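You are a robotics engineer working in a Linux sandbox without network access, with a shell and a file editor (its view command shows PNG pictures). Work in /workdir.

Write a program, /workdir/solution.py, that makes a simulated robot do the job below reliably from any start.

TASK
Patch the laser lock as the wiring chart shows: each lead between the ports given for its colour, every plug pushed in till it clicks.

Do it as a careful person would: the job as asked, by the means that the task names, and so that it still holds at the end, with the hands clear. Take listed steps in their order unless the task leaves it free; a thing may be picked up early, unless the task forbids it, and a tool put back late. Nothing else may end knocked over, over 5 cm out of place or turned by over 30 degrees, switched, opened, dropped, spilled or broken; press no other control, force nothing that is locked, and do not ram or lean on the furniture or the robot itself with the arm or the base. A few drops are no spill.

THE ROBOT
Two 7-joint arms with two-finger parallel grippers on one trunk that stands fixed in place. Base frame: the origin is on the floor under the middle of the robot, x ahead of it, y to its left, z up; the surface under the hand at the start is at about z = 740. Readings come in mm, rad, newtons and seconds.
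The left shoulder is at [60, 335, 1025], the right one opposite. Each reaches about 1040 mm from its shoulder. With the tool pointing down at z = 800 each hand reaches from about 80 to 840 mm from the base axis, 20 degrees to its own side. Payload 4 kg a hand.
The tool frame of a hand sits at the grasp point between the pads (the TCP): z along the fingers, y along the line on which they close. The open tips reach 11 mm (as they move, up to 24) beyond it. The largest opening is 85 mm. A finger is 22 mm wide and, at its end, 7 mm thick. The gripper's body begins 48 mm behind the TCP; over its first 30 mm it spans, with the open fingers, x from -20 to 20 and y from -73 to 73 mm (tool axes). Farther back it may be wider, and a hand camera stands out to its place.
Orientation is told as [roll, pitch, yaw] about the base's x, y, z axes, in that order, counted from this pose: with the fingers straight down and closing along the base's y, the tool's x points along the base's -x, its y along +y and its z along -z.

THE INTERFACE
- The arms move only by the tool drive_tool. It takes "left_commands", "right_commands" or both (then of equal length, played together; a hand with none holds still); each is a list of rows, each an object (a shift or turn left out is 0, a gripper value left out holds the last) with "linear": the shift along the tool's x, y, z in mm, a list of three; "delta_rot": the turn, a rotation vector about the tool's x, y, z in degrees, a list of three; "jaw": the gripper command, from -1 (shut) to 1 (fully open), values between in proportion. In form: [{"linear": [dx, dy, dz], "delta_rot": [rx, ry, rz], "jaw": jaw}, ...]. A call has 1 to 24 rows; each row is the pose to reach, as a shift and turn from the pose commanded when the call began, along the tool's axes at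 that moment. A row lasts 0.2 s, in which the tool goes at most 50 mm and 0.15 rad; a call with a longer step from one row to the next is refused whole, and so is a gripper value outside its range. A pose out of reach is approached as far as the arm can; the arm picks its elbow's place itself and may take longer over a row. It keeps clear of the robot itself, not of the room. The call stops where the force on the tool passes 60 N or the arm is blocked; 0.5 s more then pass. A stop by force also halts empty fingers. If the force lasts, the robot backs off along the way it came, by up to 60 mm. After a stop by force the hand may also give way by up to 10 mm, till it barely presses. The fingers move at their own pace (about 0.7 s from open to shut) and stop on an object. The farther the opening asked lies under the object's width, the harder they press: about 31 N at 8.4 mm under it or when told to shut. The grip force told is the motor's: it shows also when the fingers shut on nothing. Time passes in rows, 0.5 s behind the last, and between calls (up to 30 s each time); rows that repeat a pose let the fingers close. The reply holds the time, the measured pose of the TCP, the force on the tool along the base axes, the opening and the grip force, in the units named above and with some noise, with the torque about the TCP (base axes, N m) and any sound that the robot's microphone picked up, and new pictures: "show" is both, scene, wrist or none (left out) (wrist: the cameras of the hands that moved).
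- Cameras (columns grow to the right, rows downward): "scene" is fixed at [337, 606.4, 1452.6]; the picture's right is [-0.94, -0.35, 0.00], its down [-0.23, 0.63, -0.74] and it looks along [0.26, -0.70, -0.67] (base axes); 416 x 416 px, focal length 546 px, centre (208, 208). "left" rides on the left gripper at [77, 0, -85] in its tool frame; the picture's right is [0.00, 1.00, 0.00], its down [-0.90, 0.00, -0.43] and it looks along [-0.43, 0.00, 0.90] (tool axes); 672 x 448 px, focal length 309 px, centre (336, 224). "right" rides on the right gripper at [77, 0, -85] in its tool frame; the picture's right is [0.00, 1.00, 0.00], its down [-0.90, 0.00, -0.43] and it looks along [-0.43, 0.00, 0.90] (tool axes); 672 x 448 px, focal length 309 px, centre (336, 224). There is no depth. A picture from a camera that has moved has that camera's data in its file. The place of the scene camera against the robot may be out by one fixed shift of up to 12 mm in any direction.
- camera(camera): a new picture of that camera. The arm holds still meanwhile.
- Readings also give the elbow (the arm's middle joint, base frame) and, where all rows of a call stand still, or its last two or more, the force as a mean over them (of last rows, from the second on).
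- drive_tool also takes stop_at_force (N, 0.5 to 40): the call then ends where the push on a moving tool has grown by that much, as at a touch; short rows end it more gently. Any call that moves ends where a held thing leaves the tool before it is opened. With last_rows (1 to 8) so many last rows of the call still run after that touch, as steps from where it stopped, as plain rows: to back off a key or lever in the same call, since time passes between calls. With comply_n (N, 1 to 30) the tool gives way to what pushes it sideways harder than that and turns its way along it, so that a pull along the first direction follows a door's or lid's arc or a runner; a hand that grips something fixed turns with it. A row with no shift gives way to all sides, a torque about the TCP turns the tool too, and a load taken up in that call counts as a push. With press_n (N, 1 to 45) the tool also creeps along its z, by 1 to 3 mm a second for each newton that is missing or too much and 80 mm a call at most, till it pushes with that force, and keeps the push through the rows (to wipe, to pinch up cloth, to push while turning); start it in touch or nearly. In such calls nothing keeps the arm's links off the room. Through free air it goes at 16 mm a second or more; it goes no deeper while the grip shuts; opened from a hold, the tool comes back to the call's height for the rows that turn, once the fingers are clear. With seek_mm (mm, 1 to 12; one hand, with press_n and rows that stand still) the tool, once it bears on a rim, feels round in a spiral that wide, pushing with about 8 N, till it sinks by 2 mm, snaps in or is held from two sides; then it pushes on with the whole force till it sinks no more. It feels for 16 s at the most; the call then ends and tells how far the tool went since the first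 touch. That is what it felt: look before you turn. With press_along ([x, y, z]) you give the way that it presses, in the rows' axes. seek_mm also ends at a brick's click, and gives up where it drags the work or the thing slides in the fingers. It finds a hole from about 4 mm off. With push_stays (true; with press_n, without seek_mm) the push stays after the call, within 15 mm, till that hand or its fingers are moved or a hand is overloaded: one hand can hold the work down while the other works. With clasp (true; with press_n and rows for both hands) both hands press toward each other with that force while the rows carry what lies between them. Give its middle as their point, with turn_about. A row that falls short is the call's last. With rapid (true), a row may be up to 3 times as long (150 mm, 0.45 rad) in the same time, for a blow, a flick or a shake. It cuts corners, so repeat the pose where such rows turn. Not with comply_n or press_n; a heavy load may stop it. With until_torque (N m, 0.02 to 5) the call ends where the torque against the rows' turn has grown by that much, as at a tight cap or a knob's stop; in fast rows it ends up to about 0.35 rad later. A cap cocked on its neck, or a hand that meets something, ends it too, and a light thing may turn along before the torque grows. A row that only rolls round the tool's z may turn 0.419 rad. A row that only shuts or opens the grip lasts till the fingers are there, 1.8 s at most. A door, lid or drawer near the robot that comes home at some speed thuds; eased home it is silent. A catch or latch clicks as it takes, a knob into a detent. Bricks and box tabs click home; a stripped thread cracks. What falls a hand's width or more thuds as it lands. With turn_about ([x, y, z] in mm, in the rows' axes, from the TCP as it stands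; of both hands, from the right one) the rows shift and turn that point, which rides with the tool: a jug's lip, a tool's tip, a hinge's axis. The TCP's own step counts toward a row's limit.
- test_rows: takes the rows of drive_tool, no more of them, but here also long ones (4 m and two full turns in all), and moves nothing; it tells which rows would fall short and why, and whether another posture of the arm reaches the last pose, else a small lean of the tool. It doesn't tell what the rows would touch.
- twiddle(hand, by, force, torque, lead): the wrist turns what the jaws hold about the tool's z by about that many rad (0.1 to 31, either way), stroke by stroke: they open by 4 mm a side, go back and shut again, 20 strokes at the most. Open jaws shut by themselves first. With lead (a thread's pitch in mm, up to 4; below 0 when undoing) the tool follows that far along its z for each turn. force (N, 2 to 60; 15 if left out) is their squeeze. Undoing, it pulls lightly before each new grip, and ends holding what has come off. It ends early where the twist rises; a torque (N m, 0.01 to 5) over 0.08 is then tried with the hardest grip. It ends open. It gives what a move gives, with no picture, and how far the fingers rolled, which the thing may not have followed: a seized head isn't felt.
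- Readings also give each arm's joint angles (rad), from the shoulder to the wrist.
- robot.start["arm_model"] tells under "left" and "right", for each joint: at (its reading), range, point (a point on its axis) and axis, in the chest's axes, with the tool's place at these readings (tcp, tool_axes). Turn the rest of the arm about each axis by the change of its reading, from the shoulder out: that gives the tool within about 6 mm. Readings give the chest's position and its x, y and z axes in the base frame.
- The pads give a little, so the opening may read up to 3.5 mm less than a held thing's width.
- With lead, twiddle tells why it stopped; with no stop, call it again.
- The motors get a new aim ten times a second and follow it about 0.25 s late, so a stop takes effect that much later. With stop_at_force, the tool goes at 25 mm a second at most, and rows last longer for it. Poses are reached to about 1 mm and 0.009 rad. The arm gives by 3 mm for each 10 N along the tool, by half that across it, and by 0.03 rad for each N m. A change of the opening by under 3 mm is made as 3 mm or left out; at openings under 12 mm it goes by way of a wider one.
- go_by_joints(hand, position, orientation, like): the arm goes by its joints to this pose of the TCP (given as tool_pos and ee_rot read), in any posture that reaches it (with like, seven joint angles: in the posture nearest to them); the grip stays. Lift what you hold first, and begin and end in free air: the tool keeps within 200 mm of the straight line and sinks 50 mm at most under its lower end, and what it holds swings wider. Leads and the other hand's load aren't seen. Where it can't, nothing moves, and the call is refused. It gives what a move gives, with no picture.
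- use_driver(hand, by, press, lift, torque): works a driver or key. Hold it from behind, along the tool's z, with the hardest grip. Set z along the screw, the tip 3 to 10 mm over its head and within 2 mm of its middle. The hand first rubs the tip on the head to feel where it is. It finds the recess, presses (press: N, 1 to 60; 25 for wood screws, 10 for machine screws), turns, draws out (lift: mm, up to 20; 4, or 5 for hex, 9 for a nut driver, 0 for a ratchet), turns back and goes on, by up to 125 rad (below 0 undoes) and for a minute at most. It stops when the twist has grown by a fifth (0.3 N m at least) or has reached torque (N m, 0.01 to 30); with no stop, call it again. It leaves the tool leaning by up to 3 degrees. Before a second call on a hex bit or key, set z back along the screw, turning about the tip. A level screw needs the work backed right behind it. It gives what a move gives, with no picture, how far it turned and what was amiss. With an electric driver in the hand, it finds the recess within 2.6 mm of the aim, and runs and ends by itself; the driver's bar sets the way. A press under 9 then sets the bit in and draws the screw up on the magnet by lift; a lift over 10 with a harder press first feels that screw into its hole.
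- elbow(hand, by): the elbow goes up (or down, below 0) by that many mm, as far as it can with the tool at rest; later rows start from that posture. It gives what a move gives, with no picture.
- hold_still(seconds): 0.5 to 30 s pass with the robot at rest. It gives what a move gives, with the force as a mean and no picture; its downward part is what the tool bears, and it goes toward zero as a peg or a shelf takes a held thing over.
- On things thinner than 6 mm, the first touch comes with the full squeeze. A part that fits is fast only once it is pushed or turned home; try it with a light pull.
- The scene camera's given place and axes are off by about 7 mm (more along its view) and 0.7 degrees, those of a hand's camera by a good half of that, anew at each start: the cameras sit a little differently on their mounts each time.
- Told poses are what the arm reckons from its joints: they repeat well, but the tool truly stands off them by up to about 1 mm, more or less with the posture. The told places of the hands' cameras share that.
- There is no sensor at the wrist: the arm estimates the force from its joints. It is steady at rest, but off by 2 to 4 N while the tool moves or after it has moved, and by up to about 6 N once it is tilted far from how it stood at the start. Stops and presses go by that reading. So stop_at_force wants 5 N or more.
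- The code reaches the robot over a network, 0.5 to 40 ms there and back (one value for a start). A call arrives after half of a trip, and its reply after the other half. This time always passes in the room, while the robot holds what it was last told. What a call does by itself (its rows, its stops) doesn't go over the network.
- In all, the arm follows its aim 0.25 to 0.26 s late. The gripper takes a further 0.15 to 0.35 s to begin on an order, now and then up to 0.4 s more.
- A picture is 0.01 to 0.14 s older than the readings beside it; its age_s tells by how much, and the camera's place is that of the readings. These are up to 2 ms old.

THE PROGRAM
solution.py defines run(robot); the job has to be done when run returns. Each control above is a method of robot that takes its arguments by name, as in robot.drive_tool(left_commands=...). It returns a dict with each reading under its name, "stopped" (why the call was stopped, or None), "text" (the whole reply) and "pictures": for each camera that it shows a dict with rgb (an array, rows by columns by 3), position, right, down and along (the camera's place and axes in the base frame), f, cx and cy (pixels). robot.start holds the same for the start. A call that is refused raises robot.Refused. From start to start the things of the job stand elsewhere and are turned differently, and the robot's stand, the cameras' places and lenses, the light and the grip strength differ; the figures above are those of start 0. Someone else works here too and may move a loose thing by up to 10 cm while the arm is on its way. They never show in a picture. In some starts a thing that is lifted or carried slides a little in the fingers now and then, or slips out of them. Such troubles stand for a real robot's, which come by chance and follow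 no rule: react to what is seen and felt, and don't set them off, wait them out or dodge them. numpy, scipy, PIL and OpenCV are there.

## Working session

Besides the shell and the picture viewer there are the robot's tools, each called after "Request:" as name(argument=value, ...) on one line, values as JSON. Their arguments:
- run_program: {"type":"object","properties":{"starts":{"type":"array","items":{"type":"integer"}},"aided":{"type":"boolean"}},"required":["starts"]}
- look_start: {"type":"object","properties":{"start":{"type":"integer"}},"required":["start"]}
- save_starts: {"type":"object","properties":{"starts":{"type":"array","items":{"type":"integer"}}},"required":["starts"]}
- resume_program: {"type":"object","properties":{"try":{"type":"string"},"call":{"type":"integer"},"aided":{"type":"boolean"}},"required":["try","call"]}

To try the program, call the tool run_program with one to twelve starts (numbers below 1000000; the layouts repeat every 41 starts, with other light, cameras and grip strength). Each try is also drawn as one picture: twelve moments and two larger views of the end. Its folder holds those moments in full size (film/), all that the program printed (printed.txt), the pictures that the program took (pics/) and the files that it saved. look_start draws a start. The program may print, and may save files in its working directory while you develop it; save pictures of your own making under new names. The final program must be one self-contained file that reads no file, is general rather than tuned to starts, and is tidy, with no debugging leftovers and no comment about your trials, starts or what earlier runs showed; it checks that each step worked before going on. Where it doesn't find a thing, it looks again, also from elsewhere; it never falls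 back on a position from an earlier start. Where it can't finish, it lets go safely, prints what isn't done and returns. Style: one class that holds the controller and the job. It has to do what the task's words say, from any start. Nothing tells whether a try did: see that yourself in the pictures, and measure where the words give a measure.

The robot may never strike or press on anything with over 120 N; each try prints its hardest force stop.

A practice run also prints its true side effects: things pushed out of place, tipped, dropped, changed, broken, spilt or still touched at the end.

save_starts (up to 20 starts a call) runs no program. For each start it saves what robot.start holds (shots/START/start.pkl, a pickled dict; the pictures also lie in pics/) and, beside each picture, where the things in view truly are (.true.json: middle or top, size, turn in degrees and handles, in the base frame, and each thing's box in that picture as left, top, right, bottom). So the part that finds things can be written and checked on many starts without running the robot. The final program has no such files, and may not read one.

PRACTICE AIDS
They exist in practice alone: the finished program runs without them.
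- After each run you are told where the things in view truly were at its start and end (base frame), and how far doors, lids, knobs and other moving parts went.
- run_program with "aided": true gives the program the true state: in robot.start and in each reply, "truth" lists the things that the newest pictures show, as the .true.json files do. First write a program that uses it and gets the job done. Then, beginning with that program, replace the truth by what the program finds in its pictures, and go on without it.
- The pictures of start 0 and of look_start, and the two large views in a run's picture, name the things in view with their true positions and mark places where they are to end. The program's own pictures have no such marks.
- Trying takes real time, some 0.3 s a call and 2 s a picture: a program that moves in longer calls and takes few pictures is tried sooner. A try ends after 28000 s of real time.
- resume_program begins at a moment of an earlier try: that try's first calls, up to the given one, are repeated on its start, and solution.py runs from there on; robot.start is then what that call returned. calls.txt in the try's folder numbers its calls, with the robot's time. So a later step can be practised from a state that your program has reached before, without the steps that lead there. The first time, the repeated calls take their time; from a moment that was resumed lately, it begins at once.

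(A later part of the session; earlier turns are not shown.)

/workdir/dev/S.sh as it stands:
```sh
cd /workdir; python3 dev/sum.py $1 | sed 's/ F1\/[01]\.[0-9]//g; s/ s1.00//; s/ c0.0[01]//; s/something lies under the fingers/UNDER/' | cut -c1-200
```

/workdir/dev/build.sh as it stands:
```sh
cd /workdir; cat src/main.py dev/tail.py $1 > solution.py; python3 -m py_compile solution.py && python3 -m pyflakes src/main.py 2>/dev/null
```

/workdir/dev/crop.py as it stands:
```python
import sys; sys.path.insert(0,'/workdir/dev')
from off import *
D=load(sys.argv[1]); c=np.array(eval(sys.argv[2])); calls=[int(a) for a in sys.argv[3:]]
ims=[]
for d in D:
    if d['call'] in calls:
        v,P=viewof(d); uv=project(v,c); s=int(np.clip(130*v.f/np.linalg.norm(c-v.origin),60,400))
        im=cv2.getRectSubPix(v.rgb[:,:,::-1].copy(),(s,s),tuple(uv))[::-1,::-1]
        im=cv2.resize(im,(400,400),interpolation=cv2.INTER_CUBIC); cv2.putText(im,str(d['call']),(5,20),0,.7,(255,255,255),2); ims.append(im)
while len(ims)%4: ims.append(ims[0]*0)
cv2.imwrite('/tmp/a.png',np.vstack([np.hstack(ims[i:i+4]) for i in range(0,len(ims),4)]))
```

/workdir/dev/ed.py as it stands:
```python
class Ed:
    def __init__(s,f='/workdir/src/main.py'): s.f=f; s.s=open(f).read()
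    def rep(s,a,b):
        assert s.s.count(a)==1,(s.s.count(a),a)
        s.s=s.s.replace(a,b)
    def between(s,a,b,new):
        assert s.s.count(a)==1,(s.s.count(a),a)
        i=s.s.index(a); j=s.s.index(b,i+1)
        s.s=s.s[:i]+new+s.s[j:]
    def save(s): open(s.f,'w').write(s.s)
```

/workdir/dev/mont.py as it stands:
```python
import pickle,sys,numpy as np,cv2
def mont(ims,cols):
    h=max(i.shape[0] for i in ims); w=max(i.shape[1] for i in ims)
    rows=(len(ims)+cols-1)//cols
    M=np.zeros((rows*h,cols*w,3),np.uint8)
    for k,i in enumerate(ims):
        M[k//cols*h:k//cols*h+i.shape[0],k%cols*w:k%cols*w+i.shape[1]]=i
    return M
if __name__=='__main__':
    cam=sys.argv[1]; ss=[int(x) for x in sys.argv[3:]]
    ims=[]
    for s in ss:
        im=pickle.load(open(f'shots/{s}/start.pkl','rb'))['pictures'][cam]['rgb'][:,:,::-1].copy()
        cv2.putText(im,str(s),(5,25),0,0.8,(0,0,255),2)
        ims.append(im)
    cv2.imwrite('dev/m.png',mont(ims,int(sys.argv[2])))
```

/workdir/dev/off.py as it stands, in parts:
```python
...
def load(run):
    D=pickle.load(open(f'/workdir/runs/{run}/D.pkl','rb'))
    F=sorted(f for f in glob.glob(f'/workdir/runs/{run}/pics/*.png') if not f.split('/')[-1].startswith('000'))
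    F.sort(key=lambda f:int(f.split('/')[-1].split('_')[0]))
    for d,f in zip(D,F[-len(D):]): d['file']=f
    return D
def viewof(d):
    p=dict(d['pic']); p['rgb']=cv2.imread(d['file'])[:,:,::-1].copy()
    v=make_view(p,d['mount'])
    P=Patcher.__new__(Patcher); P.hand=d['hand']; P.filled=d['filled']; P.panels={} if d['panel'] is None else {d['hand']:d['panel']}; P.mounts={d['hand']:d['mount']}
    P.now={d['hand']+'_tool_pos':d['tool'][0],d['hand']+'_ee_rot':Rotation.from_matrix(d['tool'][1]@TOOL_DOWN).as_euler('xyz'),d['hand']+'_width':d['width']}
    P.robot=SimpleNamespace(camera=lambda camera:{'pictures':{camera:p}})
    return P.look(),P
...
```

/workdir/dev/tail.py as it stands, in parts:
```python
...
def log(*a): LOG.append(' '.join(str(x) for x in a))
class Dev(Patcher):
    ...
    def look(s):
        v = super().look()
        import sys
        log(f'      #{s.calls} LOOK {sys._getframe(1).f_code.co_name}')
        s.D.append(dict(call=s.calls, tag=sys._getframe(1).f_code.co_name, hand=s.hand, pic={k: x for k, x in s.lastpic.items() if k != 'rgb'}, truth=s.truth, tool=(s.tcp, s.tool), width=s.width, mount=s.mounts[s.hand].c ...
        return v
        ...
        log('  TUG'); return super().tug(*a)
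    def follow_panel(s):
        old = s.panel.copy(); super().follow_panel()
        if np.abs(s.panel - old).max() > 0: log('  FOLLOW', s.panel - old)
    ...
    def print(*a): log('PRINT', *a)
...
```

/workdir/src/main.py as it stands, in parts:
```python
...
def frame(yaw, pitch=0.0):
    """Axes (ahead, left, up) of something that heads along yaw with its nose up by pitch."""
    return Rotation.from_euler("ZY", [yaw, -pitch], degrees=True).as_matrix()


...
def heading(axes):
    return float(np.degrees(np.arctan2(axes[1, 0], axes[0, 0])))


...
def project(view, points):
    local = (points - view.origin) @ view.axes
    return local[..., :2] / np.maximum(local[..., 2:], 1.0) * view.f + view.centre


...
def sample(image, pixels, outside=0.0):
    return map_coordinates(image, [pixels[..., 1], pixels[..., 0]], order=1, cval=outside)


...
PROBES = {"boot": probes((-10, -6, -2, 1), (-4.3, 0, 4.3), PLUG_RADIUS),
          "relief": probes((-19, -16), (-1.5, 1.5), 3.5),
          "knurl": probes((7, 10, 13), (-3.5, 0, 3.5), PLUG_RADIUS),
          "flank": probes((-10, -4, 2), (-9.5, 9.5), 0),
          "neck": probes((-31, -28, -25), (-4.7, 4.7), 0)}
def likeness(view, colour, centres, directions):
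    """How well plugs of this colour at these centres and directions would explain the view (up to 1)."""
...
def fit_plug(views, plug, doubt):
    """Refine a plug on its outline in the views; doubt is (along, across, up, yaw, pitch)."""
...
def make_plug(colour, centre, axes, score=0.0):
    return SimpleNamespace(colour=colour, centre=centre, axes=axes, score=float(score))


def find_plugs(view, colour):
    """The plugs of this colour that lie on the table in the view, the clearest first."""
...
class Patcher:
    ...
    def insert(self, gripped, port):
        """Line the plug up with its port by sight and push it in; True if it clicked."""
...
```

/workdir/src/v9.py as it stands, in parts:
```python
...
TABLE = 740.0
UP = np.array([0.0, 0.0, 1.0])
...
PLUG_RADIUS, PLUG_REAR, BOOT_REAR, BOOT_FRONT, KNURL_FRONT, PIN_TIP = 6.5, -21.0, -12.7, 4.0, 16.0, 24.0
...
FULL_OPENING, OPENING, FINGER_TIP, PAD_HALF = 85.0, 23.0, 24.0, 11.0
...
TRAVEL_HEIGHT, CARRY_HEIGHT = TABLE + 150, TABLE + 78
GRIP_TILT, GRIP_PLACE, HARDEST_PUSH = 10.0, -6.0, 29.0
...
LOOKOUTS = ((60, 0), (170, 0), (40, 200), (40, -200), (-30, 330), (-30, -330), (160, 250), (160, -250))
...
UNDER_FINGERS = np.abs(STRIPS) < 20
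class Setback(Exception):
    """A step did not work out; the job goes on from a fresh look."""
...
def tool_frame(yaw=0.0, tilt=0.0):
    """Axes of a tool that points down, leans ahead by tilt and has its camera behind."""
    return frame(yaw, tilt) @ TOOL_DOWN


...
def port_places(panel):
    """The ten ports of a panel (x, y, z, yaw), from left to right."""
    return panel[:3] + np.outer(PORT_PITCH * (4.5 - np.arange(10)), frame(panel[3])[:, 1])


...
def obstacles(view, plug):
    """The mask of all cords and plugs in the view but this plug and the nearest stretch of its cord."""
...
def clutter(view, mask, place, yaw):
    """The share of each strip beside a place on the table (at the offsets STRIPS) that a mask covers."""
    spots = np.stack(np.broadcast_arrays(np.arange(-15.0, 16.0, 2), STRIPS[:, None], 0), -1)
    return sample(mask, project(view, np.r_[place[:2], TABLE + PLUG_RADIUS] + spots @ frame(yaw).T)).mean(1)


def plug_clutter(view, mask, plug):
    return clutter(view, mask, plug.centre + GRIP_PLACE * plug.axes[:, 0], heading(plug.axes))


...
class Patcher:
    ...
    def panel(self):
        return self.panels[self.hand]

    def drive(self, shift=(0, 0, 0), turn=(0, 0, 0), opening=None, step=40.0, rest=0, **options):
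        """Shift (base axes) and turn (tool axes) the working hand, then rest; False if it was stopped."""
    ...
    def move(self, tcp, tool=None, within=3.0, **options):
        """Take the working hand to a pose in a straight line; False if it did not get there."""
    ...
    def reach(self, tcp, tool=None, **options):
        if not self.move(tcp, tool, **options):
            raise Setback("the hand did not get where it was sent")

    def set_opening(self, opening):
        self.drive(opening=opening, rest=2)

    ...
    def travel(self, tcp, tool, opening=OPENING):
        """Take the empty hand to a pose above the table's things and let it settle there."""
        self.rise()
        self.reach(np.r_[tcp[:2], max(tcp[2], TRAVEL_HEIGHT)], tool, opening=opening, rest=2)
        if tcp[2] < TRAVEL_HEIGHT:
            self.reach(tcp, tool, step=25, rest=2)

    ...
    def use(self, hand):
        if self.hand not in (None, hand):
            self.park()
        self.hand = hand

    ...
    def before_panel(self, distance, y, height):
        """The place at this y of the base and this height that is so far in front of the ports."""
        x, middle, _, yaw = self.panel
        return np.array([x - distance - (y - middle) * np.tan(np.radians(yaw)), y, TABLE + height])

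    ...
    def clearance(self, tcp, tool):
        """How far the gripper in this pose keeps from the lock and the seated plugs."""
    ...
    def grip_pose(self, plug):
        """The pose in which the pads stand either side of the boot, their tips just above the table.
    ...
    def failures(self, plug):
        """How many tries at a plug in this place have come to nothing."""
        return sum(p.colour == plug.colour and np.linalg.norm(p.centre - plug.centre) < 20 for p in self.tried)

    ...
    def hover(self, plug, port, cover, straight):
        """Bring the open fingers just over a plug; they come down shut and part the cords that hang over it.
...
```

View /tmp/a.png

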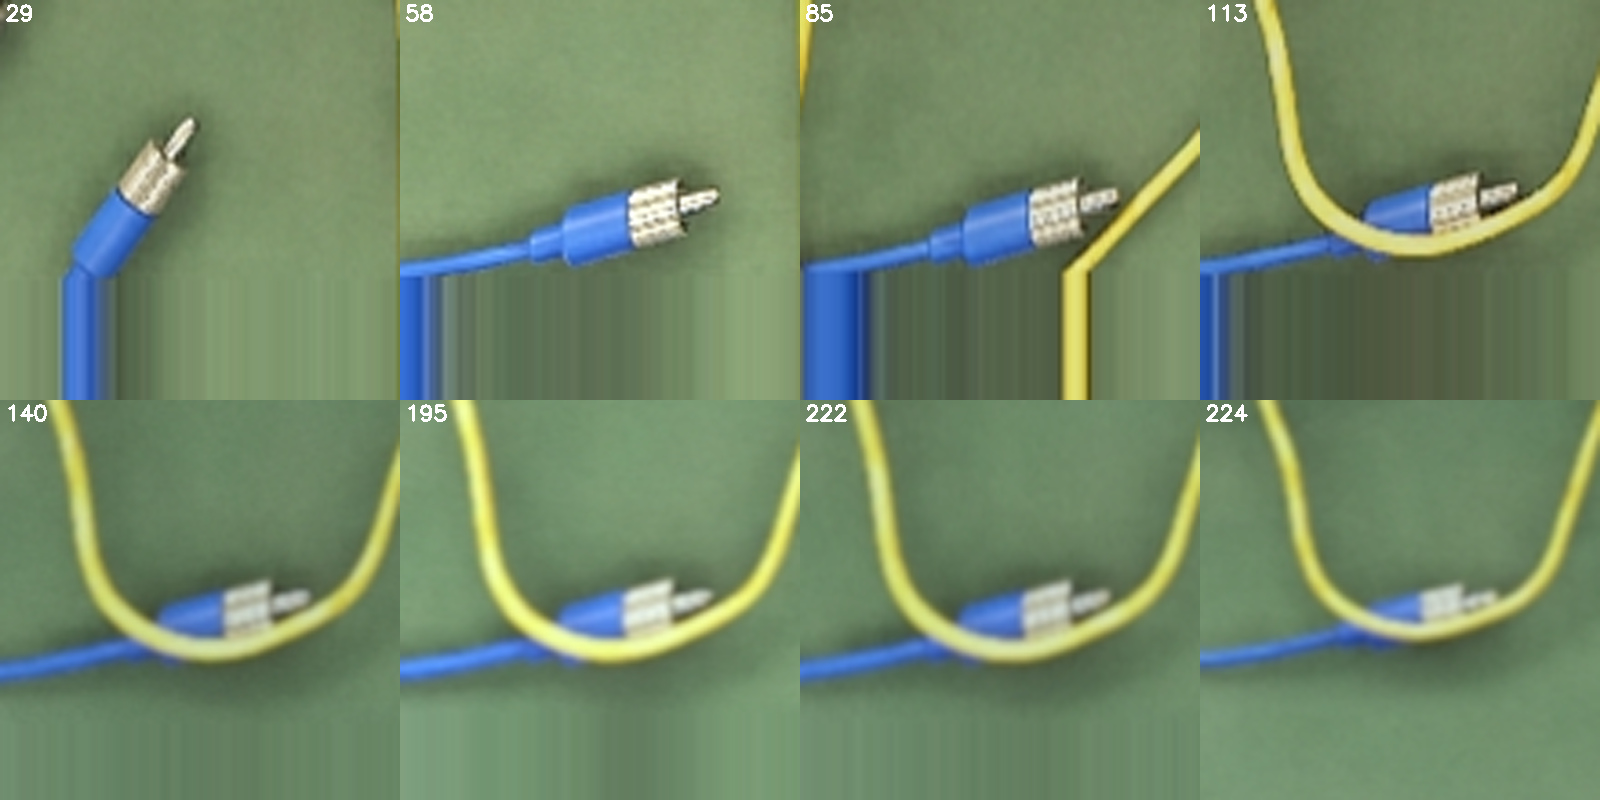

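```bash
cd /workdir/dev; cat > /tmp/t.py <<'EOF'
import sys; sys.path.insert(0,'/workdir/dev')
from off import *
import main
D=load('032_start54')
for d in D:
    if d['tag']=='survey' and 110<d['call']<245:
        v,P=viewof(d)
        p=make_plug('blue',np.array([380.5,174.5,746.5]),frame(-76))
        c,dr=p.centre,p.axes[:,0]
        side=np.cross(dr,v.origin-c); side/=np.linalg.norm(side); basis=np.stack([dr,side,np.cross(side,dr)])
        px={k:project(v,c+q@basis) for k,q in PROBES.items()}
        f=fit_plug([v],p,(5,5,.7,15,2))
        print(d['call'],v.origin,'L %.2f'%likeness(v,'blue',c,dr),' '.join(f"{k} {sample(v.masks['blue'],u).mean():.2f}/{sample(v.foreign['blue'],u).mean():.2f}" for k,u in px.items()),'metal %.2f'%sample(v.metal,px['knurl']).mean(),'fit',f.centre,'%.0f %.2f'%(heading(f.axes),f.score),len(find_plugs(v,'blue')))
EOF
python3 /tmp/t.py
```

```text
113 [ 431.2   74.3 1089.2] L 0.58 boot 0.58/0.38 relief 0.59/0.25 knurl 0.00/0.28 flank 0.00/0.09 neck 0.00/0.11 metal 0.86 fit [381.2 173.9 746.5] -77 0.63 0
140 [ 422.8   75.3 1091.8] L 0.64 boot 0.58/0.03 relief 0.25/0.72 knurl 0.00/0.00 flank 0.00/0.00 neck 0.00/0.17 metal 1.00 fit [382.  176.2 746.3] -71 0.58 0
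167 [ 422.4   75.6 1091.1] L 0.63 boot 0.57/0.15 relief 0.20/0.57 knurl 0.00/0.00 flank 0.00/0.08 neck 0.00/0.17 metal 1.00 fit [380.1 175.8 746.5] -76 0.62 0
195 [ 422.6   74.8 1091.1] L 0.64 boot 0.58/0.38 relief 0.25/0.72 knurl 0.00/0.03 flank 0.00/0.17 neck 0.00/0.19 metal 1.00 fit [380.  175.6 746.5] -77 0.63 0
222 [ 422.3   74.8 1091.1] L 0.64 boot 0.58/0.15 relief 0.25/0.65 knurl 0.00/0.00 flank 0.00/0.07 neck 0.00/0.17 metal 1.00 fit [380.1 175.6 746.5] -76 0.62 0
224 [ 312.2   74.2 1090.9] L 0.68 boot 0.49/0.06 relief 0.67/0.21 knurl 0.00/0.30 flank 0.00/0.00 neck 0.00/0.00 metal 1.00 fit [380.2 176.3 746.4] -74 0.69 0
227 [ 453.1  272.9 1090.3] L -0.60 boot 0.00/0.00 relief 0.00/0.00 knurl 0.00/0.00 flank 0.00/0.00 neck 0.00/0.00 metal 0.00 fit [380.3 178.6 746.3] -74 -0.60 0
230 [ 440.4 -125.4 1091.3] L -0.09 boot 0.42/0.00 relief 0.00/0.00 knurl 0.00/0.00 flank 0.00/0.00 neck 0.00/0.00 metal 1.00 fit [371.9 180.  747.4] -110 -0.62 0
233 [ 524.9  403.  1088.9] L -0.60 boot 0.00/0.00 relief 0.00/0.00 knurl 0.00/0.00 flank 0.00/0.00 neck 0.00/0.00 metal 0.00 fit [377.9 180.7 745.6] -86 -0.60 0
236 [ 508.1 -253.7 1090.9] L -0.60 boot 0.00/0.00 relief 0.00/0.00 knurl 0.00/0.00 flank 0.00/0.00 neck 0.00/0.00 metal 0.00 fit [380.6 176.7 746.4] -73 -0.60 0
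239 [ 335.1  322.5 1089.9] L 0.73 boot 0.48/0.44 relief 1.00/0.00 knurl 0.00/0.33 flank 0.00/0.00 neck 0.00/0.00 metal 0.93 fit [381.2 175.3 746.5] -76 0.74 0
242 [ 319.7 -174.4 1092.1] L -0.12 boot 0.43/0.08 relief 0.00/0.00 knurl 0.00/0.33 flank 0.00/0.00 neck 0.00/0.00 metal 0.80 fit [380.6 176.8 746.6] -70 -0.14 0
```

```bash
cd /workdir/dev; python3 crop.py 032_start56 "[420,-90,746.]" 172 200 216 230 245 260 274 290 304 319 334 367 402 438 452 480; sed -n '/#200 LOOK/,/#216 LOOK/p' ../runs/032_start56/log.txt | sed 's/ q\[.*\]//' | cut -c1-190
```

```text
      #200 LOOK survey
   seen red [449.1 -73.8 746.6] yaw -30 pitch -0.2 score 1.00 0.117 
   seen yellow [432.8 -48.4 746.5] yaw 12 pitch 0.1 score 0.95 0.249 
CHOOSE red [449.1 -73.8 746.6] yaw -30 pitch -0.2 score 1.00 0.117  6 right #200
      #201 drive r t338.4 p[470.9, -86.4, 889.7] r[ -0.2   0.2 -29.6] F[0.1 0.3 1.6] w0.0
      #202 LOOK sight_plug
      #203 drive r t339.8 p[439.8, -75.8, 890.5] r[ -0.1  -9.9 -29.8] F[-0.7 -1.2 -0.2] w0.0
      #204 drive r t344.8 p[439.4, -74.7, 780.5] r[ -0.1  -9.8 -29.8] F[-1.5  1.7  2.2] w0.0
      #205 drive r t345.5 p[442.1, -70.1, 780.2] r[ -0.2  -9.8 -29.7] F[-1.8  0.7  0.7] w0.0
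      #206 drive r t347.2 p[442.0, -70.0, 780.2] r[ -0.2 -10.3 -29.8] F[-2.3  0.1  0.6] w36.7
      #207 drive r t348.8 p[442.0, -70.0, 780.2] r[ -0.2 -10.3 -29.8] F[-2.4 -0.1  0.6] w22.6
      #208 LOOK pick
      #209 drive r t349.7 p[444.8, -68.6, 780.1] r[ -0.1 -10.3 -23. ] F[0.4 0.6 2.1] w22.6
      #210 drive r t351.0 p[446.0, -68.5, 776.0] r[ -0.1 -10.3 -23.1] F[ 0.9 -0.8  1.6] w22.6 stopped in row 4 (right hand): the force on the tool changed by as much as was asked; the comman
PRINT Trying again: something lies under the fingers at the red plug.
      #211 drive r t352.1 p[445.9, -68.4, 776.1] r[ -0.1 -10.3 -23.1] F[ 1.  -0.6  1.5] w22.6
      #212 drive r t353.6 p[445.4, -69.6, 890.4] r[  0.1 -10.  -23.1] F[-0.8  0.1  1.7] w22.6
      #213 drive r t355.8 p[399.9, -0.8, 980.7] r[  0.2 -35.1  -0.4] F[-2.4 -0.5  1.9] w84.6
      #214 LOOK find_panel
  F1/0.4
      #215 drive r t357.9 p[501.2, -82.6, 1010.1] r[0.2 0.  0.1] F[ 1.1 -0.7  1.1] w23.8
      #216 LOOK survey
```

View /tmp/a.png

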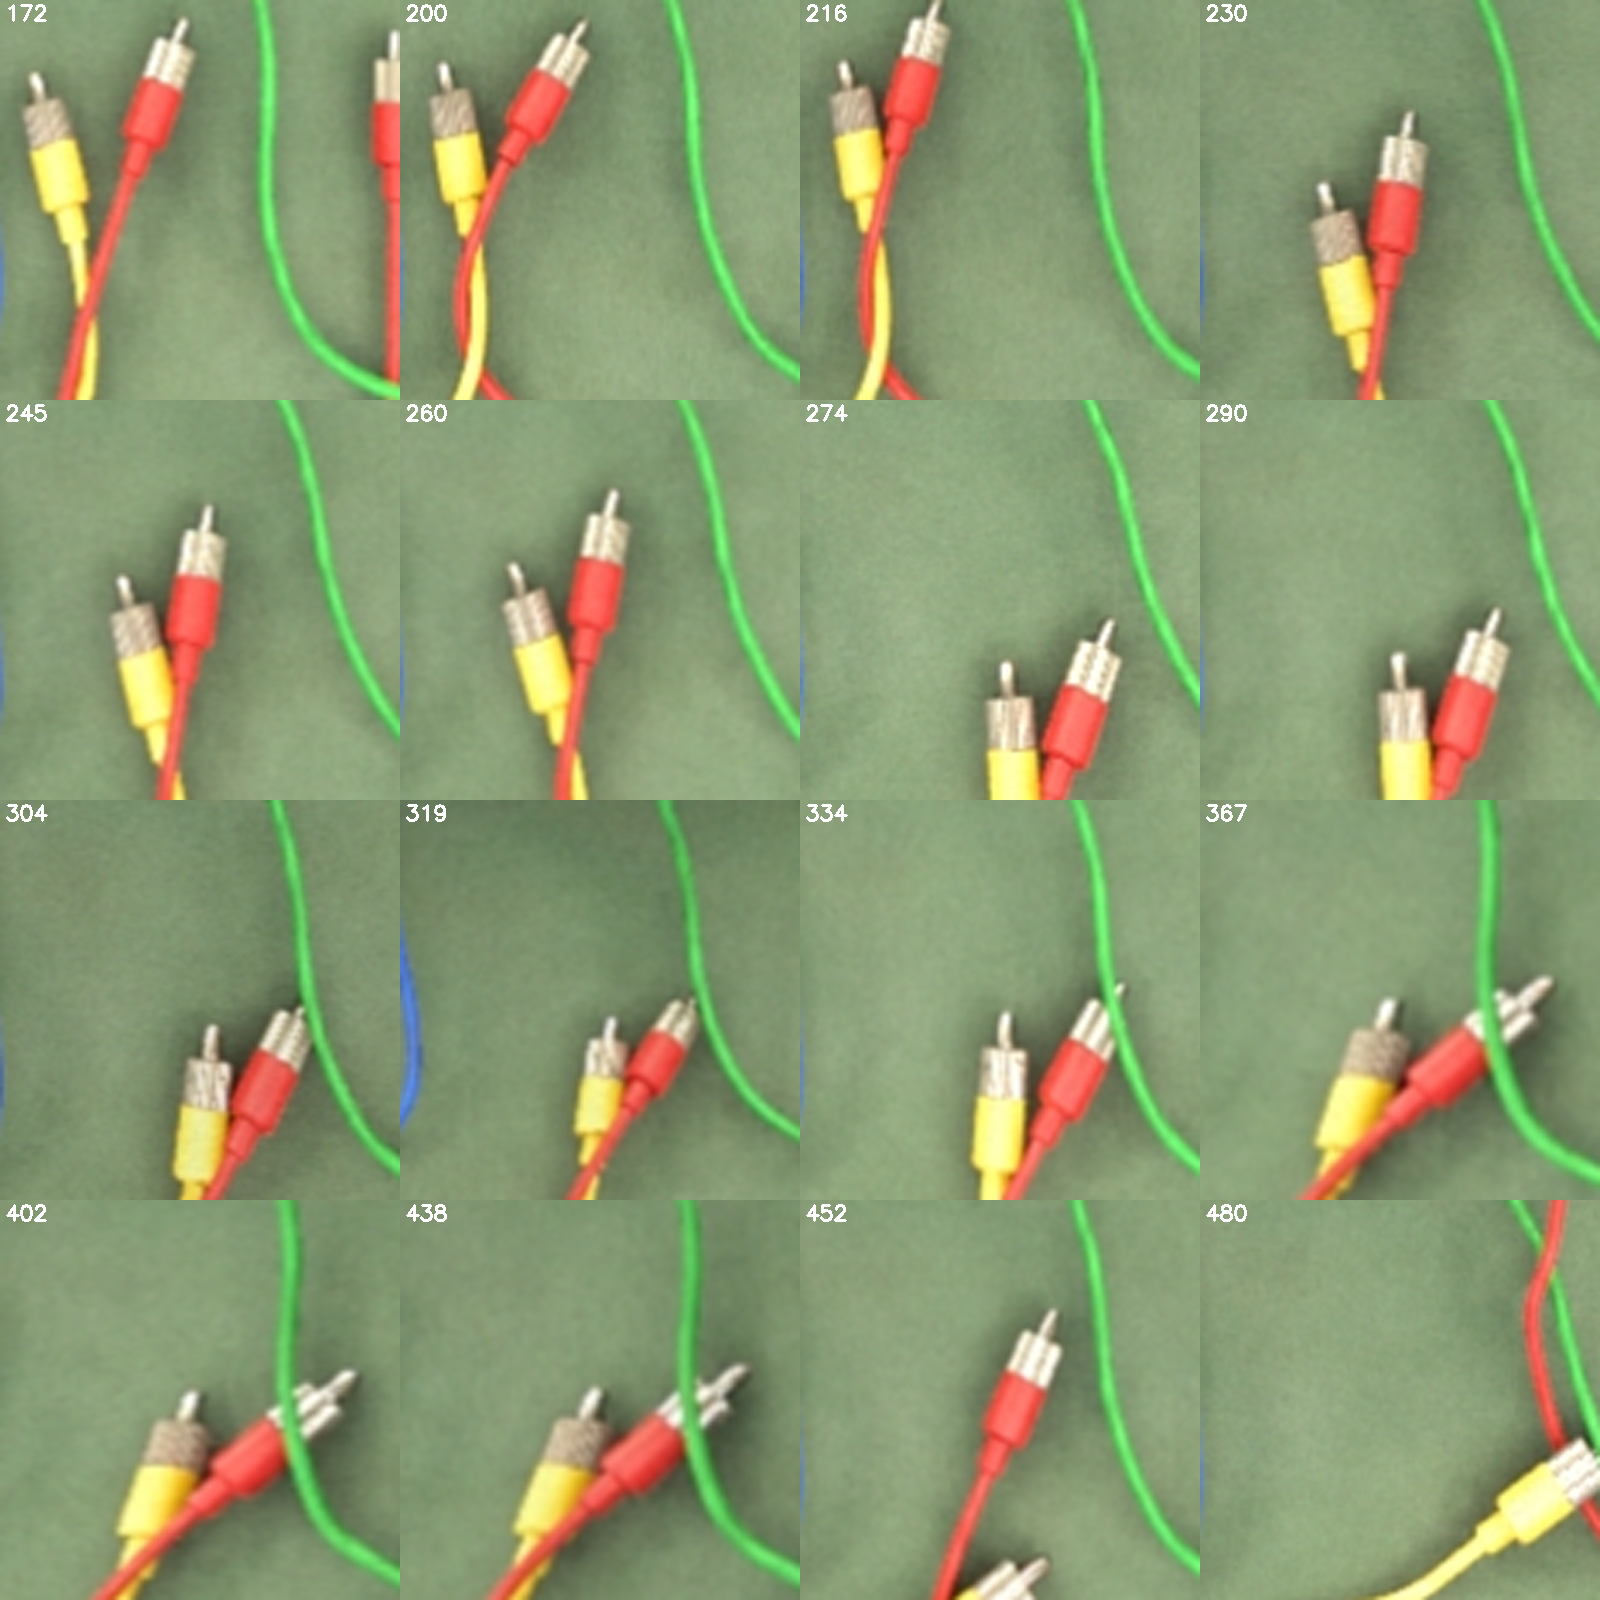

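```bash
cd /workdir; cat dev/resume.py; for r in "216 230" "260 274" "290 304" "438 452"; do set -- $r; sed -n "/#$1 LOOK/,/#$2 LOOK/p" runs/032_start56/log.txt | sed 's/ q\[.*\]//' | cut -c1-110 | grep -v "find_panel\|F1/" | head -16; echo; done
```

```text
# ===== resume helper: restores the controller's state from an earlier run's D.pkl =====
class Dev(Dev):
    def run(s):
        def when(run, call): return float([l for l in open(f'/workdir/runs/{run}/calls.txt') if l.split()[0] == str(call)][0].split()[1])
        RUN, CALL = min(STATES, key=lambda rc: abs(when(*rc) - s.now['time_s']))
        D = pickle.load(open(f'/workdir/runs/{RUN}/D.pkl', 'rb')); D = [d for d in D if d['call'] <= CALL]
        for d in D:
            if d['panel'] is not None: s.panels[d['hand']] = d['panel']; s.mounts[d['hand']] = d['mount']
        s.filled = set(D[-1]['filled']); s.wiring = {"red": [6, 8], "green": [5, 7], "blue": [2, 3], "yellow": [1, 4]}; s.prepared = True; s.doubtful = set(globals().get('DOUBT', ()))
        super().run()
      #216 LOOK survey
   seen red [453.5 -64.8 746.5] yaw -15 pitch -0.1 score 1.00 0.179 
   seen yellow [433.6 -48.1 746.5] yaw 14 pitch -0.1 score 0.87 0.243 
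CHOOSE red [453.5 -64.8 746.5] yaw -15 pitch -0.1 score 1.00 0.179  6 right #216
  TUG
      #217 drive r t359.5 p[453.0, -65.5, 969.3] r[ 0.2 -0.1  0.2] F[0.6 0.7 0. ] w0.0
      #218 LOOK sight_plug
      #219 drive r t361.2 p[461.1, -70.0, 890.1] r[ -0.2   0.  -15.2] F[ 0.7 -2.2  0.8] w22.6
      #220 drive r t366.3 p[460.3, -70.1, 780.0] r[ -0.2   0.  -15.1] F[ 0.5 -3.6  1.5] w22.6
      #221 drive r t369.1 p[461.0, -70.2, 764.0] r[ -0.1   0.  -15.2] F[-0.5 -0.5  3.3] w22.6 stopped in row 1
      #222 drive r t370.7 p[460.9, -69.9, 764.4] r[ -0.1   0.  -15.2] F[-1.   1.3  2.1] w12.9
      #223 drive r t371.8 p[460.7, -70.2, 769.8] r[ -0.1   0.  -15.2] F[-0.2  1.9  0.1] w12.9
      #224 drive r t373.9 p[430.0, -90.1, 770.6] r[0.4 0.  4.9] F[1.6 1.4 2.5] w12.9
      #225 drive r t375.6 p[430.0, -90.1, 769.3] r[0.4 0.  4.8] F[1.9 1.4 2.4] w23.8
      #226 drive r t377.3 p[429.7, -89.8, 890.0] r[0.4 0.  4.8] F[-0.9  0.1  1.3] w23.8
      #227 drive r t379.4 p[400.2, -0.1, 980.2] r[  0.2 -35.   -0.1] F[ 0.9 -1.   1.3] w85.0

      #260 LOOK survey
   seen red [425.7 -89.5 746.5] yaw -12 pitch -0.3 score 1.00 0.165 
   seen yellow [405.8 -72.5 746.5] yaw 20 pitch -0.1 score 0.91 0.246 
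CHOOSE red [425.7 -89.5 746.5] yaw -12 pitch -0.3 score 1.00 0.165  6 right #260
  TUG
      #261 drive r t425.3 p[426.1, -90.2, 969.2] r[0.2 0.  0.1] F[-1.1  0.8  0.4] w0.0
      #262 LOOK sight_plug
      #263 drive r t427.0 p[433.6, -93.8, 889.6] r[  0.   -0.1 -12.3] F[ 0.5 -0.6  0.2] w22.6
      #264 drive r t431.9 p[433.4, -94.7, 779.5] r[  0.    0.  -12.3] F[1.1 0.5 1.4] w22.6
      #265 drive r t434.3 p[434.3, -94.2, 764.0] r[  0.   -0.2 -12.4] F[ 1.1 -1.   4.6] w22.6
      #266 drive r t435.8 p[434.1, -93.4, 764.5] r[  0.1  -0.3 -12.4] F[ 1.2 -0.5  4.5] w13.3
      #267 drive r t436.9 p[433.4, -94.4, 768.3] r[  0.   -0.2 -12.4] F[ 0.9 -0.7  0.1] w12.9
      #268 drive r t439.0 p[403.2, -115.0, 767.7] r[  0.   -0.2 -12.4] F[1.4 0.1 0.5] w12.9
      #269 drive r t440.6 p[403.2, -114.9, 767.7] r[  0.   -0.2 -12.4] F[ 1.3 -0.1  0.5] w23.8
      #270 drive r t442.3 p[403.2, -114.7, 890.0] r[  0.1  -0.2 -12.4] F[-0.7 -1.9 -1.2] w23.8
      #271 drive r t444.4 p[400.5, 0.3, 979.8] r[ -0.1 -35.   -0.2] F[-0.7 -2.5  1.2] w84.6

      #290 LOOK survey
   seen red [ 395.4 -108.8  746.7] yaw -22 pitch -1.1 score 1.00 0.223 
CHOOSE red [ 395.4 -108.8  746.7] yaw -22 pitch -1.1 score 1.00 0.223  6 right #290
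  TUG
      #291 drive r t469.8 p[396.0, -110.2, 969.6] r[ 0.1  0.1 -0.1] F[ 0.1 -0.7  1.3] w0.0
      #292 LOOK sight_plug
      #293 drive r t472.5 p[319.1, -107.6, 889.9] r[ 0.1  0.2 63.4] F[ 0.  -0.8  2.9] w22.6
      #294 drive r t477.4 p[319.4, -107.2, 779.8] r[ 0.1  0.2 63.4] F[ 0.3 -0.2  1.5] w22.6
      #295 drive r t480.0 p[320.0, -107.4, 764.0] r[ 0.1  0.2 63.4] F[-0.4 -0.9  1.8] w22.6 stopped in row 9 (
      #296 drive r t481.8 p[320.1, -107.4, 764.2] r[ 0.1  0.2 63.4] F[ 0.6 -0.7  1.5] w3.1
      #297 drive r t482.9 p[319.6, -107.5, 770.4] r[ 0.1  0.2 63.4] F[ 0.4 -0.1 -0.2] w3.1
      #298 drive r t484.5 p[319.2, -87.2, 770.6] r[ 0.1 -0.4 23.6] F[-1.3 -1.5  1.4] w3.1
      #299 drive r t486.1 p[318.9, -87.1, 770.5] r[ 0.1 -0.4 23.6] F[-1.4 -1.1  1.6] w23.0
      #300 drive r t487.7 p[318.2, -87.2, 890.2] r[ 0.1 -0.4 23.6] F[-0.8 -0.3  1.6] w23.0
      #301 drive r t490.1 p[399.5, 0.2, 980.0] r[  0.  -34.8   0.3] F[-1.2 -1.2  2.5] w85.0
      #303 drive r t492.1 p[501.1, -82.3, 1010.3] r[ 0.3  0.  -0.1] F[ 0.2 -1.9  2.6] w23.0

      #438 LOOK survey
   seen red [ 408.6 -111.6  746.6] yaw -35 pitch -0.5 score 0.98 0.274 
   seen yellow [397.7 -87.5 746.6] yaw -5 pitch -0.1 score 0.97 0.248 
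CHOOSE yellow [397.7 -87.5 746.6] yaw -5 pitch -0.1 score 0.97 0.248  4 right #438
  TUG
      #439 drive r t686.0 p[397.3, -87.3, 969.5] r[ 0.   0.1 -0.1] F[ 2.2 -0.9  1. ] w0.0
      #440 LOOK sight_plug
      #441 drive r t689.0 p[332.4, -51.2, 889.0] r[ -0.2  -0.2 -64.8] F[-1.4 -1.7  1.6] w22.6
      #442 drive r t693.9 p[332.4, -51.4, 779.6] r[ -0.2  -0.2 -64.7] F[-2.   1.   1.1] w22.6
      #443 drive r t696.4 p[332.9, -51.3, 764.1] r[ -0.1  -0.2 -64.7] F[-0.2  0.7  1.5] w22.6 stopped in row 9
      #444 drive r t698.0 p[332.9, -51.3, 764.2] r[ -0.1  -0.2 -64.7] F[-0.5  0.7  1.9] w2.3
      #445 drive r t699.1 p[332.6, -51.4, 770.0] r[ -0.1  -0.2 -64.7] F[ 0.1 -0.1  1.7] w2.3
      #446 drive r t700.3 p[332.4, -51.9, 770.2] r[  0.4   0.  -44.8] F[-1.7  0.7  1.3] w2.3
      #447 drive r t701.9 p[332.5, -51.9, 770.2] r[  0.4   0.  -44.8] F[-1.6  0.5  1.3] w23.0
      #448 drive r t703.4 p[332.7, -52.8, 890.3] r[  0.5   0.  -44.8] F[ 1.2 -1.   1.9] w23.0
      #449 drive r t706.1 p[399.8, -0.4, 980.0] r[ -0.1 -34.9   0.2] F[-0.8  0.2  1.3] w85.0
```

```bash
cd /workdir && cat > /tmp/e.py <<'EOF'
import sys; sys.path.insert(0,'/workdir/dev')
from ed import Ed
e=Ed()
e.rep("LOOKOUTS = ((60, 0), (170, 0),","LOOKOUTS = ((85, 0), (170, 0),")
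e.rep("ROUNDS = 32","ROUNDS = 48")
e.rep('''def find_plugs(view, colour):
    """The plugs of this colour that lie on the table in the view, the clearest first."""
''','''def find_plugs(view, colour, least=0.66):
    """The plugs of this colour that lie on the table in the view with at least this likeness, the clearest first."""
''')
e.rep("3.5 * directions[::3])).mean(1) > 0.6]","3.5 * directions[::3])).mean(1) > least - 0.06]")
e.rep("scores.max() < 0.55:","scores.max() < least - 0.11:")
e.rep("if plug.score > 0.66 and all(","if plug.score > least and all(")
e.between('''    def survey(self):''','''    # ------------------------------------------------------------------ planning''','''    def add_plugs(self, plugs, view, **options):
        """Add the wanted plugs that a view shows to a list that does not have them yet."""
        for colour in filter(self.open_ports, self.wiring):
            for plug in find_plugs(view, colour, **options):
                if all(np.linalg.norm(p.centre - plug.centre) > 11 for p in plugs if p.colour == colour):
                    plug.clutter = plug_clutter(view, obstacles(view, plug), plug)[UNDER_FINGERS].mean()
                    plugs.append(plug)

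    def survey(self):
        """The loose plugs that are still wanted, looking from one place after another till a promising one shows."""
        views, plugs = [], []
        for distance, offset in LOOKOUTS:
            if offset:
                self.use("left" if offset > 0 else "right")
            try:
                self.travel(self.before_panel(distance, self.panel[1] + offset, 270), tool_frame())
            except Setback:
                continue
            views.append(self.look())
            self.add_plugs(plugs, views[-1])
            if any(self.failures(plug) < (3 if plug.score > 0.75 else 1) for plug in plugs):
                return plugs
        # A plug may lie half hidden under cords.
        for view in views:
            self.add_plugs(plugs, view, least=0.5)
        return plugs

''')
e.between('''    def hover(self, plug, port''','''        offset = min(offsets''','''    def hover(self, plug, port, cover):
        """Bring the open fingers just over a plug; they come down shut and part the cords that hang over it.

        They rather come down on the side of the plug's port, so that its lead does not get wound round those cords.
        """
        tcp, tool = self.grip_pose(plug)
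        tcp = tcp + (plug.centre[2] - TABLE + PLUG_RADIUS + 1.5) * UP
        offsets = [v for v in range(-26, 27, 2) if self.clearance(tcp + v * tool[:, 1], tool) > 2]
        if 0 not in offsets:
            raise Setback(f"there is no room for the fingers at the {plug.colour} plug")
        toward = (port_places(self.panel)[port] - tcp) @ frame(self.panel[3])[:, 1]
''')
e.rep("self.travel(np.r_[landing[:2], TRAVEL_HEIGHT], tool, opening)","self.travel(np.r_[landing[:2], TRAVEL_HEIGHT], tool, opening=0)")
e.rep('''    def pick(self, plug, port, straight):''','''    def comb(self, plug, view, mask):
        """Set the open fingers down where there is room before a plug and slide them back, pushing its neighbours off."""
        tcp, tool = self.grip_pose(plug)
        yaw = heading(plug.axes)
        shifts = [t * frame(yaw)[:, 0] for t in range(0, 49, 4)]
        shifts = [shift for shift in shifts if self.clearance(tcp + shift, tool) > 2]
        if not shifts:
            raise Setback(f"there is no room for the fingers at the {plug.colour} plug")
        boot = plug.centre + GRIP_PLACE * plug.axes[:, 0]
        landing = tcp + UP + min(shifts, key=lambda shift: (clutter(view, mask, boot + shift, yaw)[UNDER_FINGERS].mean()
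                                                            + 0.0007 * np.linalg.norm(shift)))
        self.travel(np.r_[landing[:2], TRAVEL_HEIGHT], tool)
        if not self.move(landing, tool, stop_at_force=7):
            if self.tcp[2] > landing[2] + 5:
                raise Setback(f"something lies under the fingers before the {plug.colour} plug")
            self.drive(2 * UP)
        self.reach(np.r_[tcp[:2], self.tcp[2]], tool, stop_at_force=7)
        self.set_opening(OPENING + 14)
        self.drive(opening=OPENING, rest=3)

    def pick(self, plug, port, combing):''')
e.rep('''        self.hover(plug, port, plug_clutter(above, obstacles(above, plug), plug), straight)
''','''        if combing:
            self.comb(plug, above, obstacles(above, plug))
        else:
            self.hover(plug, port, plug_clutter(above, obstacles(above, plug), plug))
''')
e.rep("if (attempt == 1 and plug.clutter > 0.02) or","if (attempt == 2 and plug.clutter > 0.02) or")
e.rep("self.pick(plug, port, straight=attempt == 2)","self.pick(plug, port, combing=attempt == 1)")
e.save()
EOF
python3 /tmp/e.py; python3 - <<'EOF'
import re
s=open('/workdir/dev/tail.py').read()
if 'def comb' not in s:
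    s=s.replace("    def follow_panel(s):","    def comb(s, *a):\n        log('  PINCHCOMB'); return super().comb(*a)\n    def follow_panel(s):")
    open('/workdir/dev/tail.py','w').write(s)
EOF
cp dev/resume.py /tmp/r.py; cat >> /tmp/r.py <<'EOF'
    def pick(s, plug, port, combing): return super().pick(plug, port, combing or plug.clutter > 0.1)
STATES=[('032_start56',c) for c in (197,227,271,301,363)]
EOF
bash dev/build.sh /tmp/r.py; cat dev/sum.py; sed -n '195,200p;226,229p' runs/032_start56/calls.txt | cut -c1-100
```

```text
"""compact digest of runs: python3 dev/sum.py RUNPREFIX [-v]"""
import sys,glob,re,numpy as np
for run in sorted(glob.glob(f'/workdir/runs/{sys.argv[1]}*')):
    print('==',run.split('/')[-1]); push=None; line=''
    for l in open(run+'/log.txt'):
        l=l.rstrip()
        m=re.match(r'\s+#(\d+) (\w+) (\w) t([\d.]+) p\[(.*?)\] r\[(.*?)\] F\[(.*?)\] w([\d.-]+)',l)
        if m:
            call=m[1]
            if push is not None: push.append((float(m[5].split(',')[0]),[float(x) for x in m[7].split()]))
            if 'stopped' in l and 'stopped: None' not in l: line+=f' STOP#{call}'
            if 'thud' in l: line+=f' THUD#{call}'
        elif l.startswith('CHOOSE'):
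            if line: print(line)
            m=re.match(r'CHOOSE (\w+) \[(.*?)\] yaw (\S+) pitch \S+ score (\S+) (\S+).* (\d) (\w+) (#\d+)',l); c=[round(float(x)) for x in m[2].split()][:2]
            line=f' {m[8]} {m[1][0]}{c} y{m[3]} s{m[4]} c{float(m[5]):.2f} ->{m[6]}{m[7][0]}'
        elif l.startswith('  HELD'):
            m=re.match(r'  HELD \[(.*?)\] tilt (\S+)',l); h=[float(x) for x in m[1].split()]; line+=f' H({h[0]:.0f},{h[2]:.0f},{float(m[2]):.0f})'
        elif l.startswith('  PUSHED'):
            F=np.array([p[1] for p in push]); line+=f' F{-F[:,0].min():.0f} adv{push[-1][0]-push[0][0]:.0f} '+('ok' if 'click' in l else l.split()[-1].upper()); push=None
        elif l.startswith('  PUSH'): push=[]
        elif l.startswith('  ') and l[2].isupper(): line+=' '+l.strip()[:60]
        elif l.startswith('PRINT'): line+=f' !#{call} '+l[6:].replace('Trying again: ','')
        elif l.startswith('EXC'): line+=' EXC'
    print(line)
195 330.2 s drive_tool
196 331.5 s drive_tool
197 334.3 s drive_tool
198 334.3 s camera
199 336.3 s drive_tool
200 336.4 s camera
226 377.3 s drive_tool
227 379.4 s drive_tool
228 379.5 s camera
229 381.5 s drive_tool
```

Request:
resume_program(try="032_start56", call=197)

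```text
start 56: the program ran to its end; ended at 828 s after 324 calls; force stops 0; side effects: none; picture: runs/033_start56/film.png
truly, at the start (base frame, mm): yellow patch lead middle [316.0, -41.0, 744.0]; yellow plug middle [413.0, 20.0, 746.0], turned -75.0 degrees; yellow plug middle [430.0, -44.0, 746.0], turned -76.0 degrees; blue patch lead middle [292.0, 104.0, 743.0]; blue plug middle [403.0, 134.0, 746.0], turned -91.0 degrees; blue plug middle [401.0, 68.0, 746.0], turned -91.0 degrees; green patch lead middle [291.0, -205.0, 743.0]; green plug middle [405.0, -202.0, 746.0], turned -106.0 degrees; green plug middle [387.0, -266.0, 746.0], turned -106.0 degrees; red patch lead middle [336.0, -107.0, 744.0]; red plug middle [447.0, -84.0, 746.0], turned -93.0 degrees; red plug middle [442.0, -149.0, 746.0], turned -96.0 degrees; lock chassis middle [629.0, -83.0, 790.0], turned -90.0 degrees; coil spacer middle [580.0, -437.0, 779.0], turned -90.0 degrees; coil spacer middle [580.0, -485.0, 779.0], turned -90.0 degrees; trap coil middle [450.0, -479.0, 749.0], turned -86.0 degrees
truly, at the end (base frame, mm): yellow patch lead middle [444.0, -1.0, 763.0]; yellow plug middle [548.0, 78.0, 782.0], turned -89.0 degrees; yellow plug middle [547.0, -60.0, 782.0], turned -90.0 degrees; blue patch lead middle [443.0, -2.0, 765.0]; blue plug middle [548.0, 32.0, 782.0], turned -91.0 degrees; blue plug middle [548.0, -14.0, 782.0], turned -90.0 degrees; green patch lead middle [456.0, -116.0, 762.0]; green plug middle [547.0, -106.0, 781.0], turned -89.0 degrees; green plug middle [546.0, -197.0, 781.0], turned -92.0 degrees; red patch lead middle [458.0, -157.0, 763.0]; red plug middle [547.0, -151.0, 782.0], turned -92.0 degrees; red plug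 middle [546.0, -244.0, 782.0], turned -90.0 degrees; heat shield middle [540.0, 385.0, 797.0], turned -90.0 degrees; steel nozzle middle [415.0, 360.0, 762.0], turned -90.0 degrees; nozzle gasket middle [395.0, 440.0, 759.0], turned -90.0 degrees; coil spacer middle [580.0, -437.0, 779.0], turned -90.0 degrees
8 filled; t 827.7 ; notes 8
```

Request:
resume_program(try="032_start56", call=271)

```text
start 56: the program ran to its end; ended at 666 s after 132 calls; force stops 0; side effects: none; picture: runs/034_start56/film.png
truly, at the start (base frame, mm): yellow patch lead middle [316.0, -41.0, 744.0]; yellow plug middle [413.0, 20.0, 746.0], turned -75.0 degrees; yellow plug middle [430.0, -44.0, 746.0], turned -76.0 degrees; blue patch lead middle [292.0, 104.0, 743.0]; blue plug middle [403.0, 134.0, 746.0], turned -91.0 degrees; blue plug middle [401.0, 68.0, 746.0], turned -91.0 degrees; green patch lead middle [291.0, -205.0, 743.0]; green plug middle [405.0, -202.0, 746.0], turned -106.0 degrees; green plug middle [387.0, -266.0, 746.0], turned -106.0 degrees; red patch lead middle [336.0, -107.0, 744.0]; red plug middle [447.0, -84.0, 746.0], turned -93.0 degrees; red plug middle [442.0, -149.0, 746.0], turned -96.0 degrees; lock chassis middle [629.0, -83.0, 790.0], turned -90.0 degrees; coil spacer middle [580.0, -437.0, 779.0], turned -90.0 degrees; coil spacer middle [580.0, -485.0, 779.0], turned -90.0 degrees; trap coil middle [450.0, -479.0, 749.0], turned -86.0 degrees
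truly, at the end (base frame, mm): yellow patch lead middle [443.0, 15.0, 765.0]; yellow plug middle [548.0, 78.0, 782.0], turned -90.0 degrees; yellow plug middle [547.0, -60.0, 782.0], turned -90.0 degrees; blue patch lead middle [441.0, 3.0, 761.0]; blue plug middle [548.0, 32.0, 782.0], turned -90.0 degrees; blue plug middle [547.0, -14.0, 782.0], turned -90.0 degrees; green patch lead middle [443.0, -161.0, 761.0]; green plug middle [547.0, -106.0, 781.0], turned -90.0 degrees; green plug middle [546.0, -198.0, 781.0], turned -89.0 degrees; red patch lead middle [442.0, -181.0, 762.0]; red plug middle [546.0, -151.0, 782.0], turned -91.0 degrees; red plug middle [546.0, -243.0, 782.0], turned -91.0 degrees; heat shield middle [540.0, 385.0, 797.0], turned -90.0 degrees; steel nozzle middle [415.0, 360.0, 762.0], turned -90.0 degrees; nozzle gasket middle [395.0, 440.0, 759.0], turned -90.0 degrees; coil spacer middle [580.0, -437.0, 779.0], turned -90.0 degrees
8 filled; t 666.3 ; notes 3
```

Request:
resume_program(try="032_start56", call=363)

```text
start 56: the program ran to its end; ended at 740 s after 103 calls; force stops 0; side effects: none; picture: runs/035_start56/film.png
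truly, at the start (base frame, mm): yellow patch lead middle [316.0, -41.0, 744.0]; yellow plug middle [413.0, 20.0, 746.0], turned -75.0 degrees; yellow plug middle [430.0, -44.0, 746.0], turned -76.0 degrees; blue patch lead middle [292.0, 104.0, 743.0]; blue plug middle [403.0, 134.0, 746.0], turned -91.0 degrees; blue plug middle [401.0, 68.0, 746.0], turned -91.0 degrees; green patch lead middle [291.0, -205.0, 743.0]; green plug middle [405.0, -202.0, 746.0], turned -106.0 degrees; green plug middle [387.0, -266.0, 746.0], turned -106.0 degrees; red patch lead middle [336.0, -107.0, 744.0]; red plug middle [447.0, -84.0, 746.0], turned -93.0 degrees; red plug middle [442.0, -149.0, 746.0], turned -96.0 degrees; lock chassis middle [629.0, -83.0, 790.0], turned -90.0 degrees; coil spacer middle [580.0, -437.0, 779.0], turned -90.0 degrees; coil spacer middle [580.0, -485.0, 779.0], turned -90.0 degrees; trap coil middle [450.0, -479.0, 749.0], turned -86.0 degrees
truly, at the end (base frame, mm): yellow patch lead middle [450.0, -16.0, 766.0]; yellow plug middle [548.0, 78.0, 782.0], turned -89.0 degrees; yellow plug middle [547.0, -60.0, 782.0], turned -90.0 degrees; blue patch lead middle [441.0, 4.0, 761.0]; blue plug middle [548.0, 32.0, 782.0], turned -90.0 degrees; blue plug middle [548.0, -14.0, 782.0], turned -90.0 degrees; green patch lead middle [440.0, -152.0, 760.0]; green plug middle [547.0, -106.0, 781.0], turned -90.0 degrees; green plug middle [546.0, -198.0, 781.0], turned -90.0 degrees; red patch lead middle [457.0, -153.0, 765.0]; red plug middle [547.0, -151.0, 782.0], turned -91.0 degrees; red plug middle [546.0, -243.0, 782.0], turned -92.0 degrees; heat shield middle [540.0, 385.0, 797.0], turned -90.0 degrees; steel nozzle middle [415.0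, 360.0, 762.0], turned -90.0 degrees; nozzle gasket middle [395.0, 440.0, 759.0], turned -90.0 degrees; coil spacer middle [580.0, -437.0, 779.0], turned -90.0 degrees
8 filled; t 740.3 ; notes 1
```

```bash
cd /workdir; for r in 033 034 035; do bash dev/S.sh $r; done
```

```text
== 033_start56

 #6 r[449, -74] y-30 c0.09 ->6r STOP#16 !#16 UNDER at the red plug.
 #22 r[561, -262] y-1 s0.70 c0.05 ->8r TUG STOP#29 STOP#32 !#32 the red lead is caught.
 #38 r[457, -65] y-12 c0.18 ->6r PINCHCOMB H(-4,20,-17) H(-4,20,-17) F21 adv9 ok
 #70 y[437, -146] y-44 c0.24 ->4r PINCHCOMB H(-3,20,-8) H(-3,20,-14) F17 adv9 ok
 #110 r[555, -238] y-1 s0.70 c0.04 ->8r TUG STOP#115 STOP#118 !#118 the red lead is caught.
 #138 r[556, -239] y-1 s0.70 c0.04 ->8r TUG STOP#146 !#146 the red lead is caught.
 #166 r[556, -238] y-3 s0.70 c0.04 ->8r TUG STOP#171 STOP#174 !#174 the red lead is caught.
 #202 r[560, -261] y-4 s0.70 c0.06 ->8r TUG STOP#209 STOP#212 !#212 the red lead is caught.
 #240 r[555, -237] y-4 s0.70 c0.03 ->8r TUG STOP#245 STOP#248 !#248 the red lead is caught.
 #276 r[559, -261] y-5 s0.70 c0.02 ->8r TUG STOP#283 STOP#286 !#286 the red lead is caught.
 #294 r[504, -255] y-16 c0.02 ->8r H(-5,20,-12) H(-6,21,-12) F11 adv8 ok G1:0.3 G2:-0.1 G3:0.1 G4:0.3 G5:0.3 G6:-0.3 G7:1.1 G8:0.2
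== 034_start56

 #6 r[393, -112] y-24 c0.23 ->6r PINCHCOMB H(-3,18,-18) H(-4,18,-19) F19 adv8 ok
 #37 y[394, -135] y168 s0.86 c0.21 ->4l PINCHCOMB STOP#44 !#44 the hand did not get where it was sent.
 #70 y[440, -80] y125 s0.52 ->4l !#76 the yellow plug is not where it was seen.
 #82 y[403, -138] y-169 s0.76 c0.36 ->4r PINCHCOMB !#91 the yellow plug is no longer where it was.
 #99 y[414, -107] y-30 s0.80 c0.08 ->4r H(-6,16,-5) H(-6,16,-5) F17 adv7 ok G1:0.4 G2:0.1 G3:0.4 G4:-0.0 G5:0.4 G6:0.9 G7:1.3 G8:1.0
== 035_start56

 #6 y[394, -88] y-4 s0.99 c0.24 ->4r PINCHCOMB H(-4,21,-13) H(-4,21,-11) F14 adv8 ok
 #37 r[517, -99] y-79 s0.80 c0.12 ->6r TUG STOP#42
 #53 r[471, -77] y-57 ->6r H(-6,21,-22) H(-5,20,-25) F23 adv13 SHORT H(-1,20,-39) !#79 the red plug did not find its way into SERVO SLOW. STOP#81 STOP#82 G6:0.9 PRESS PINCH7 F16 adv2 ok G1:0.5 G2:0.4 
```

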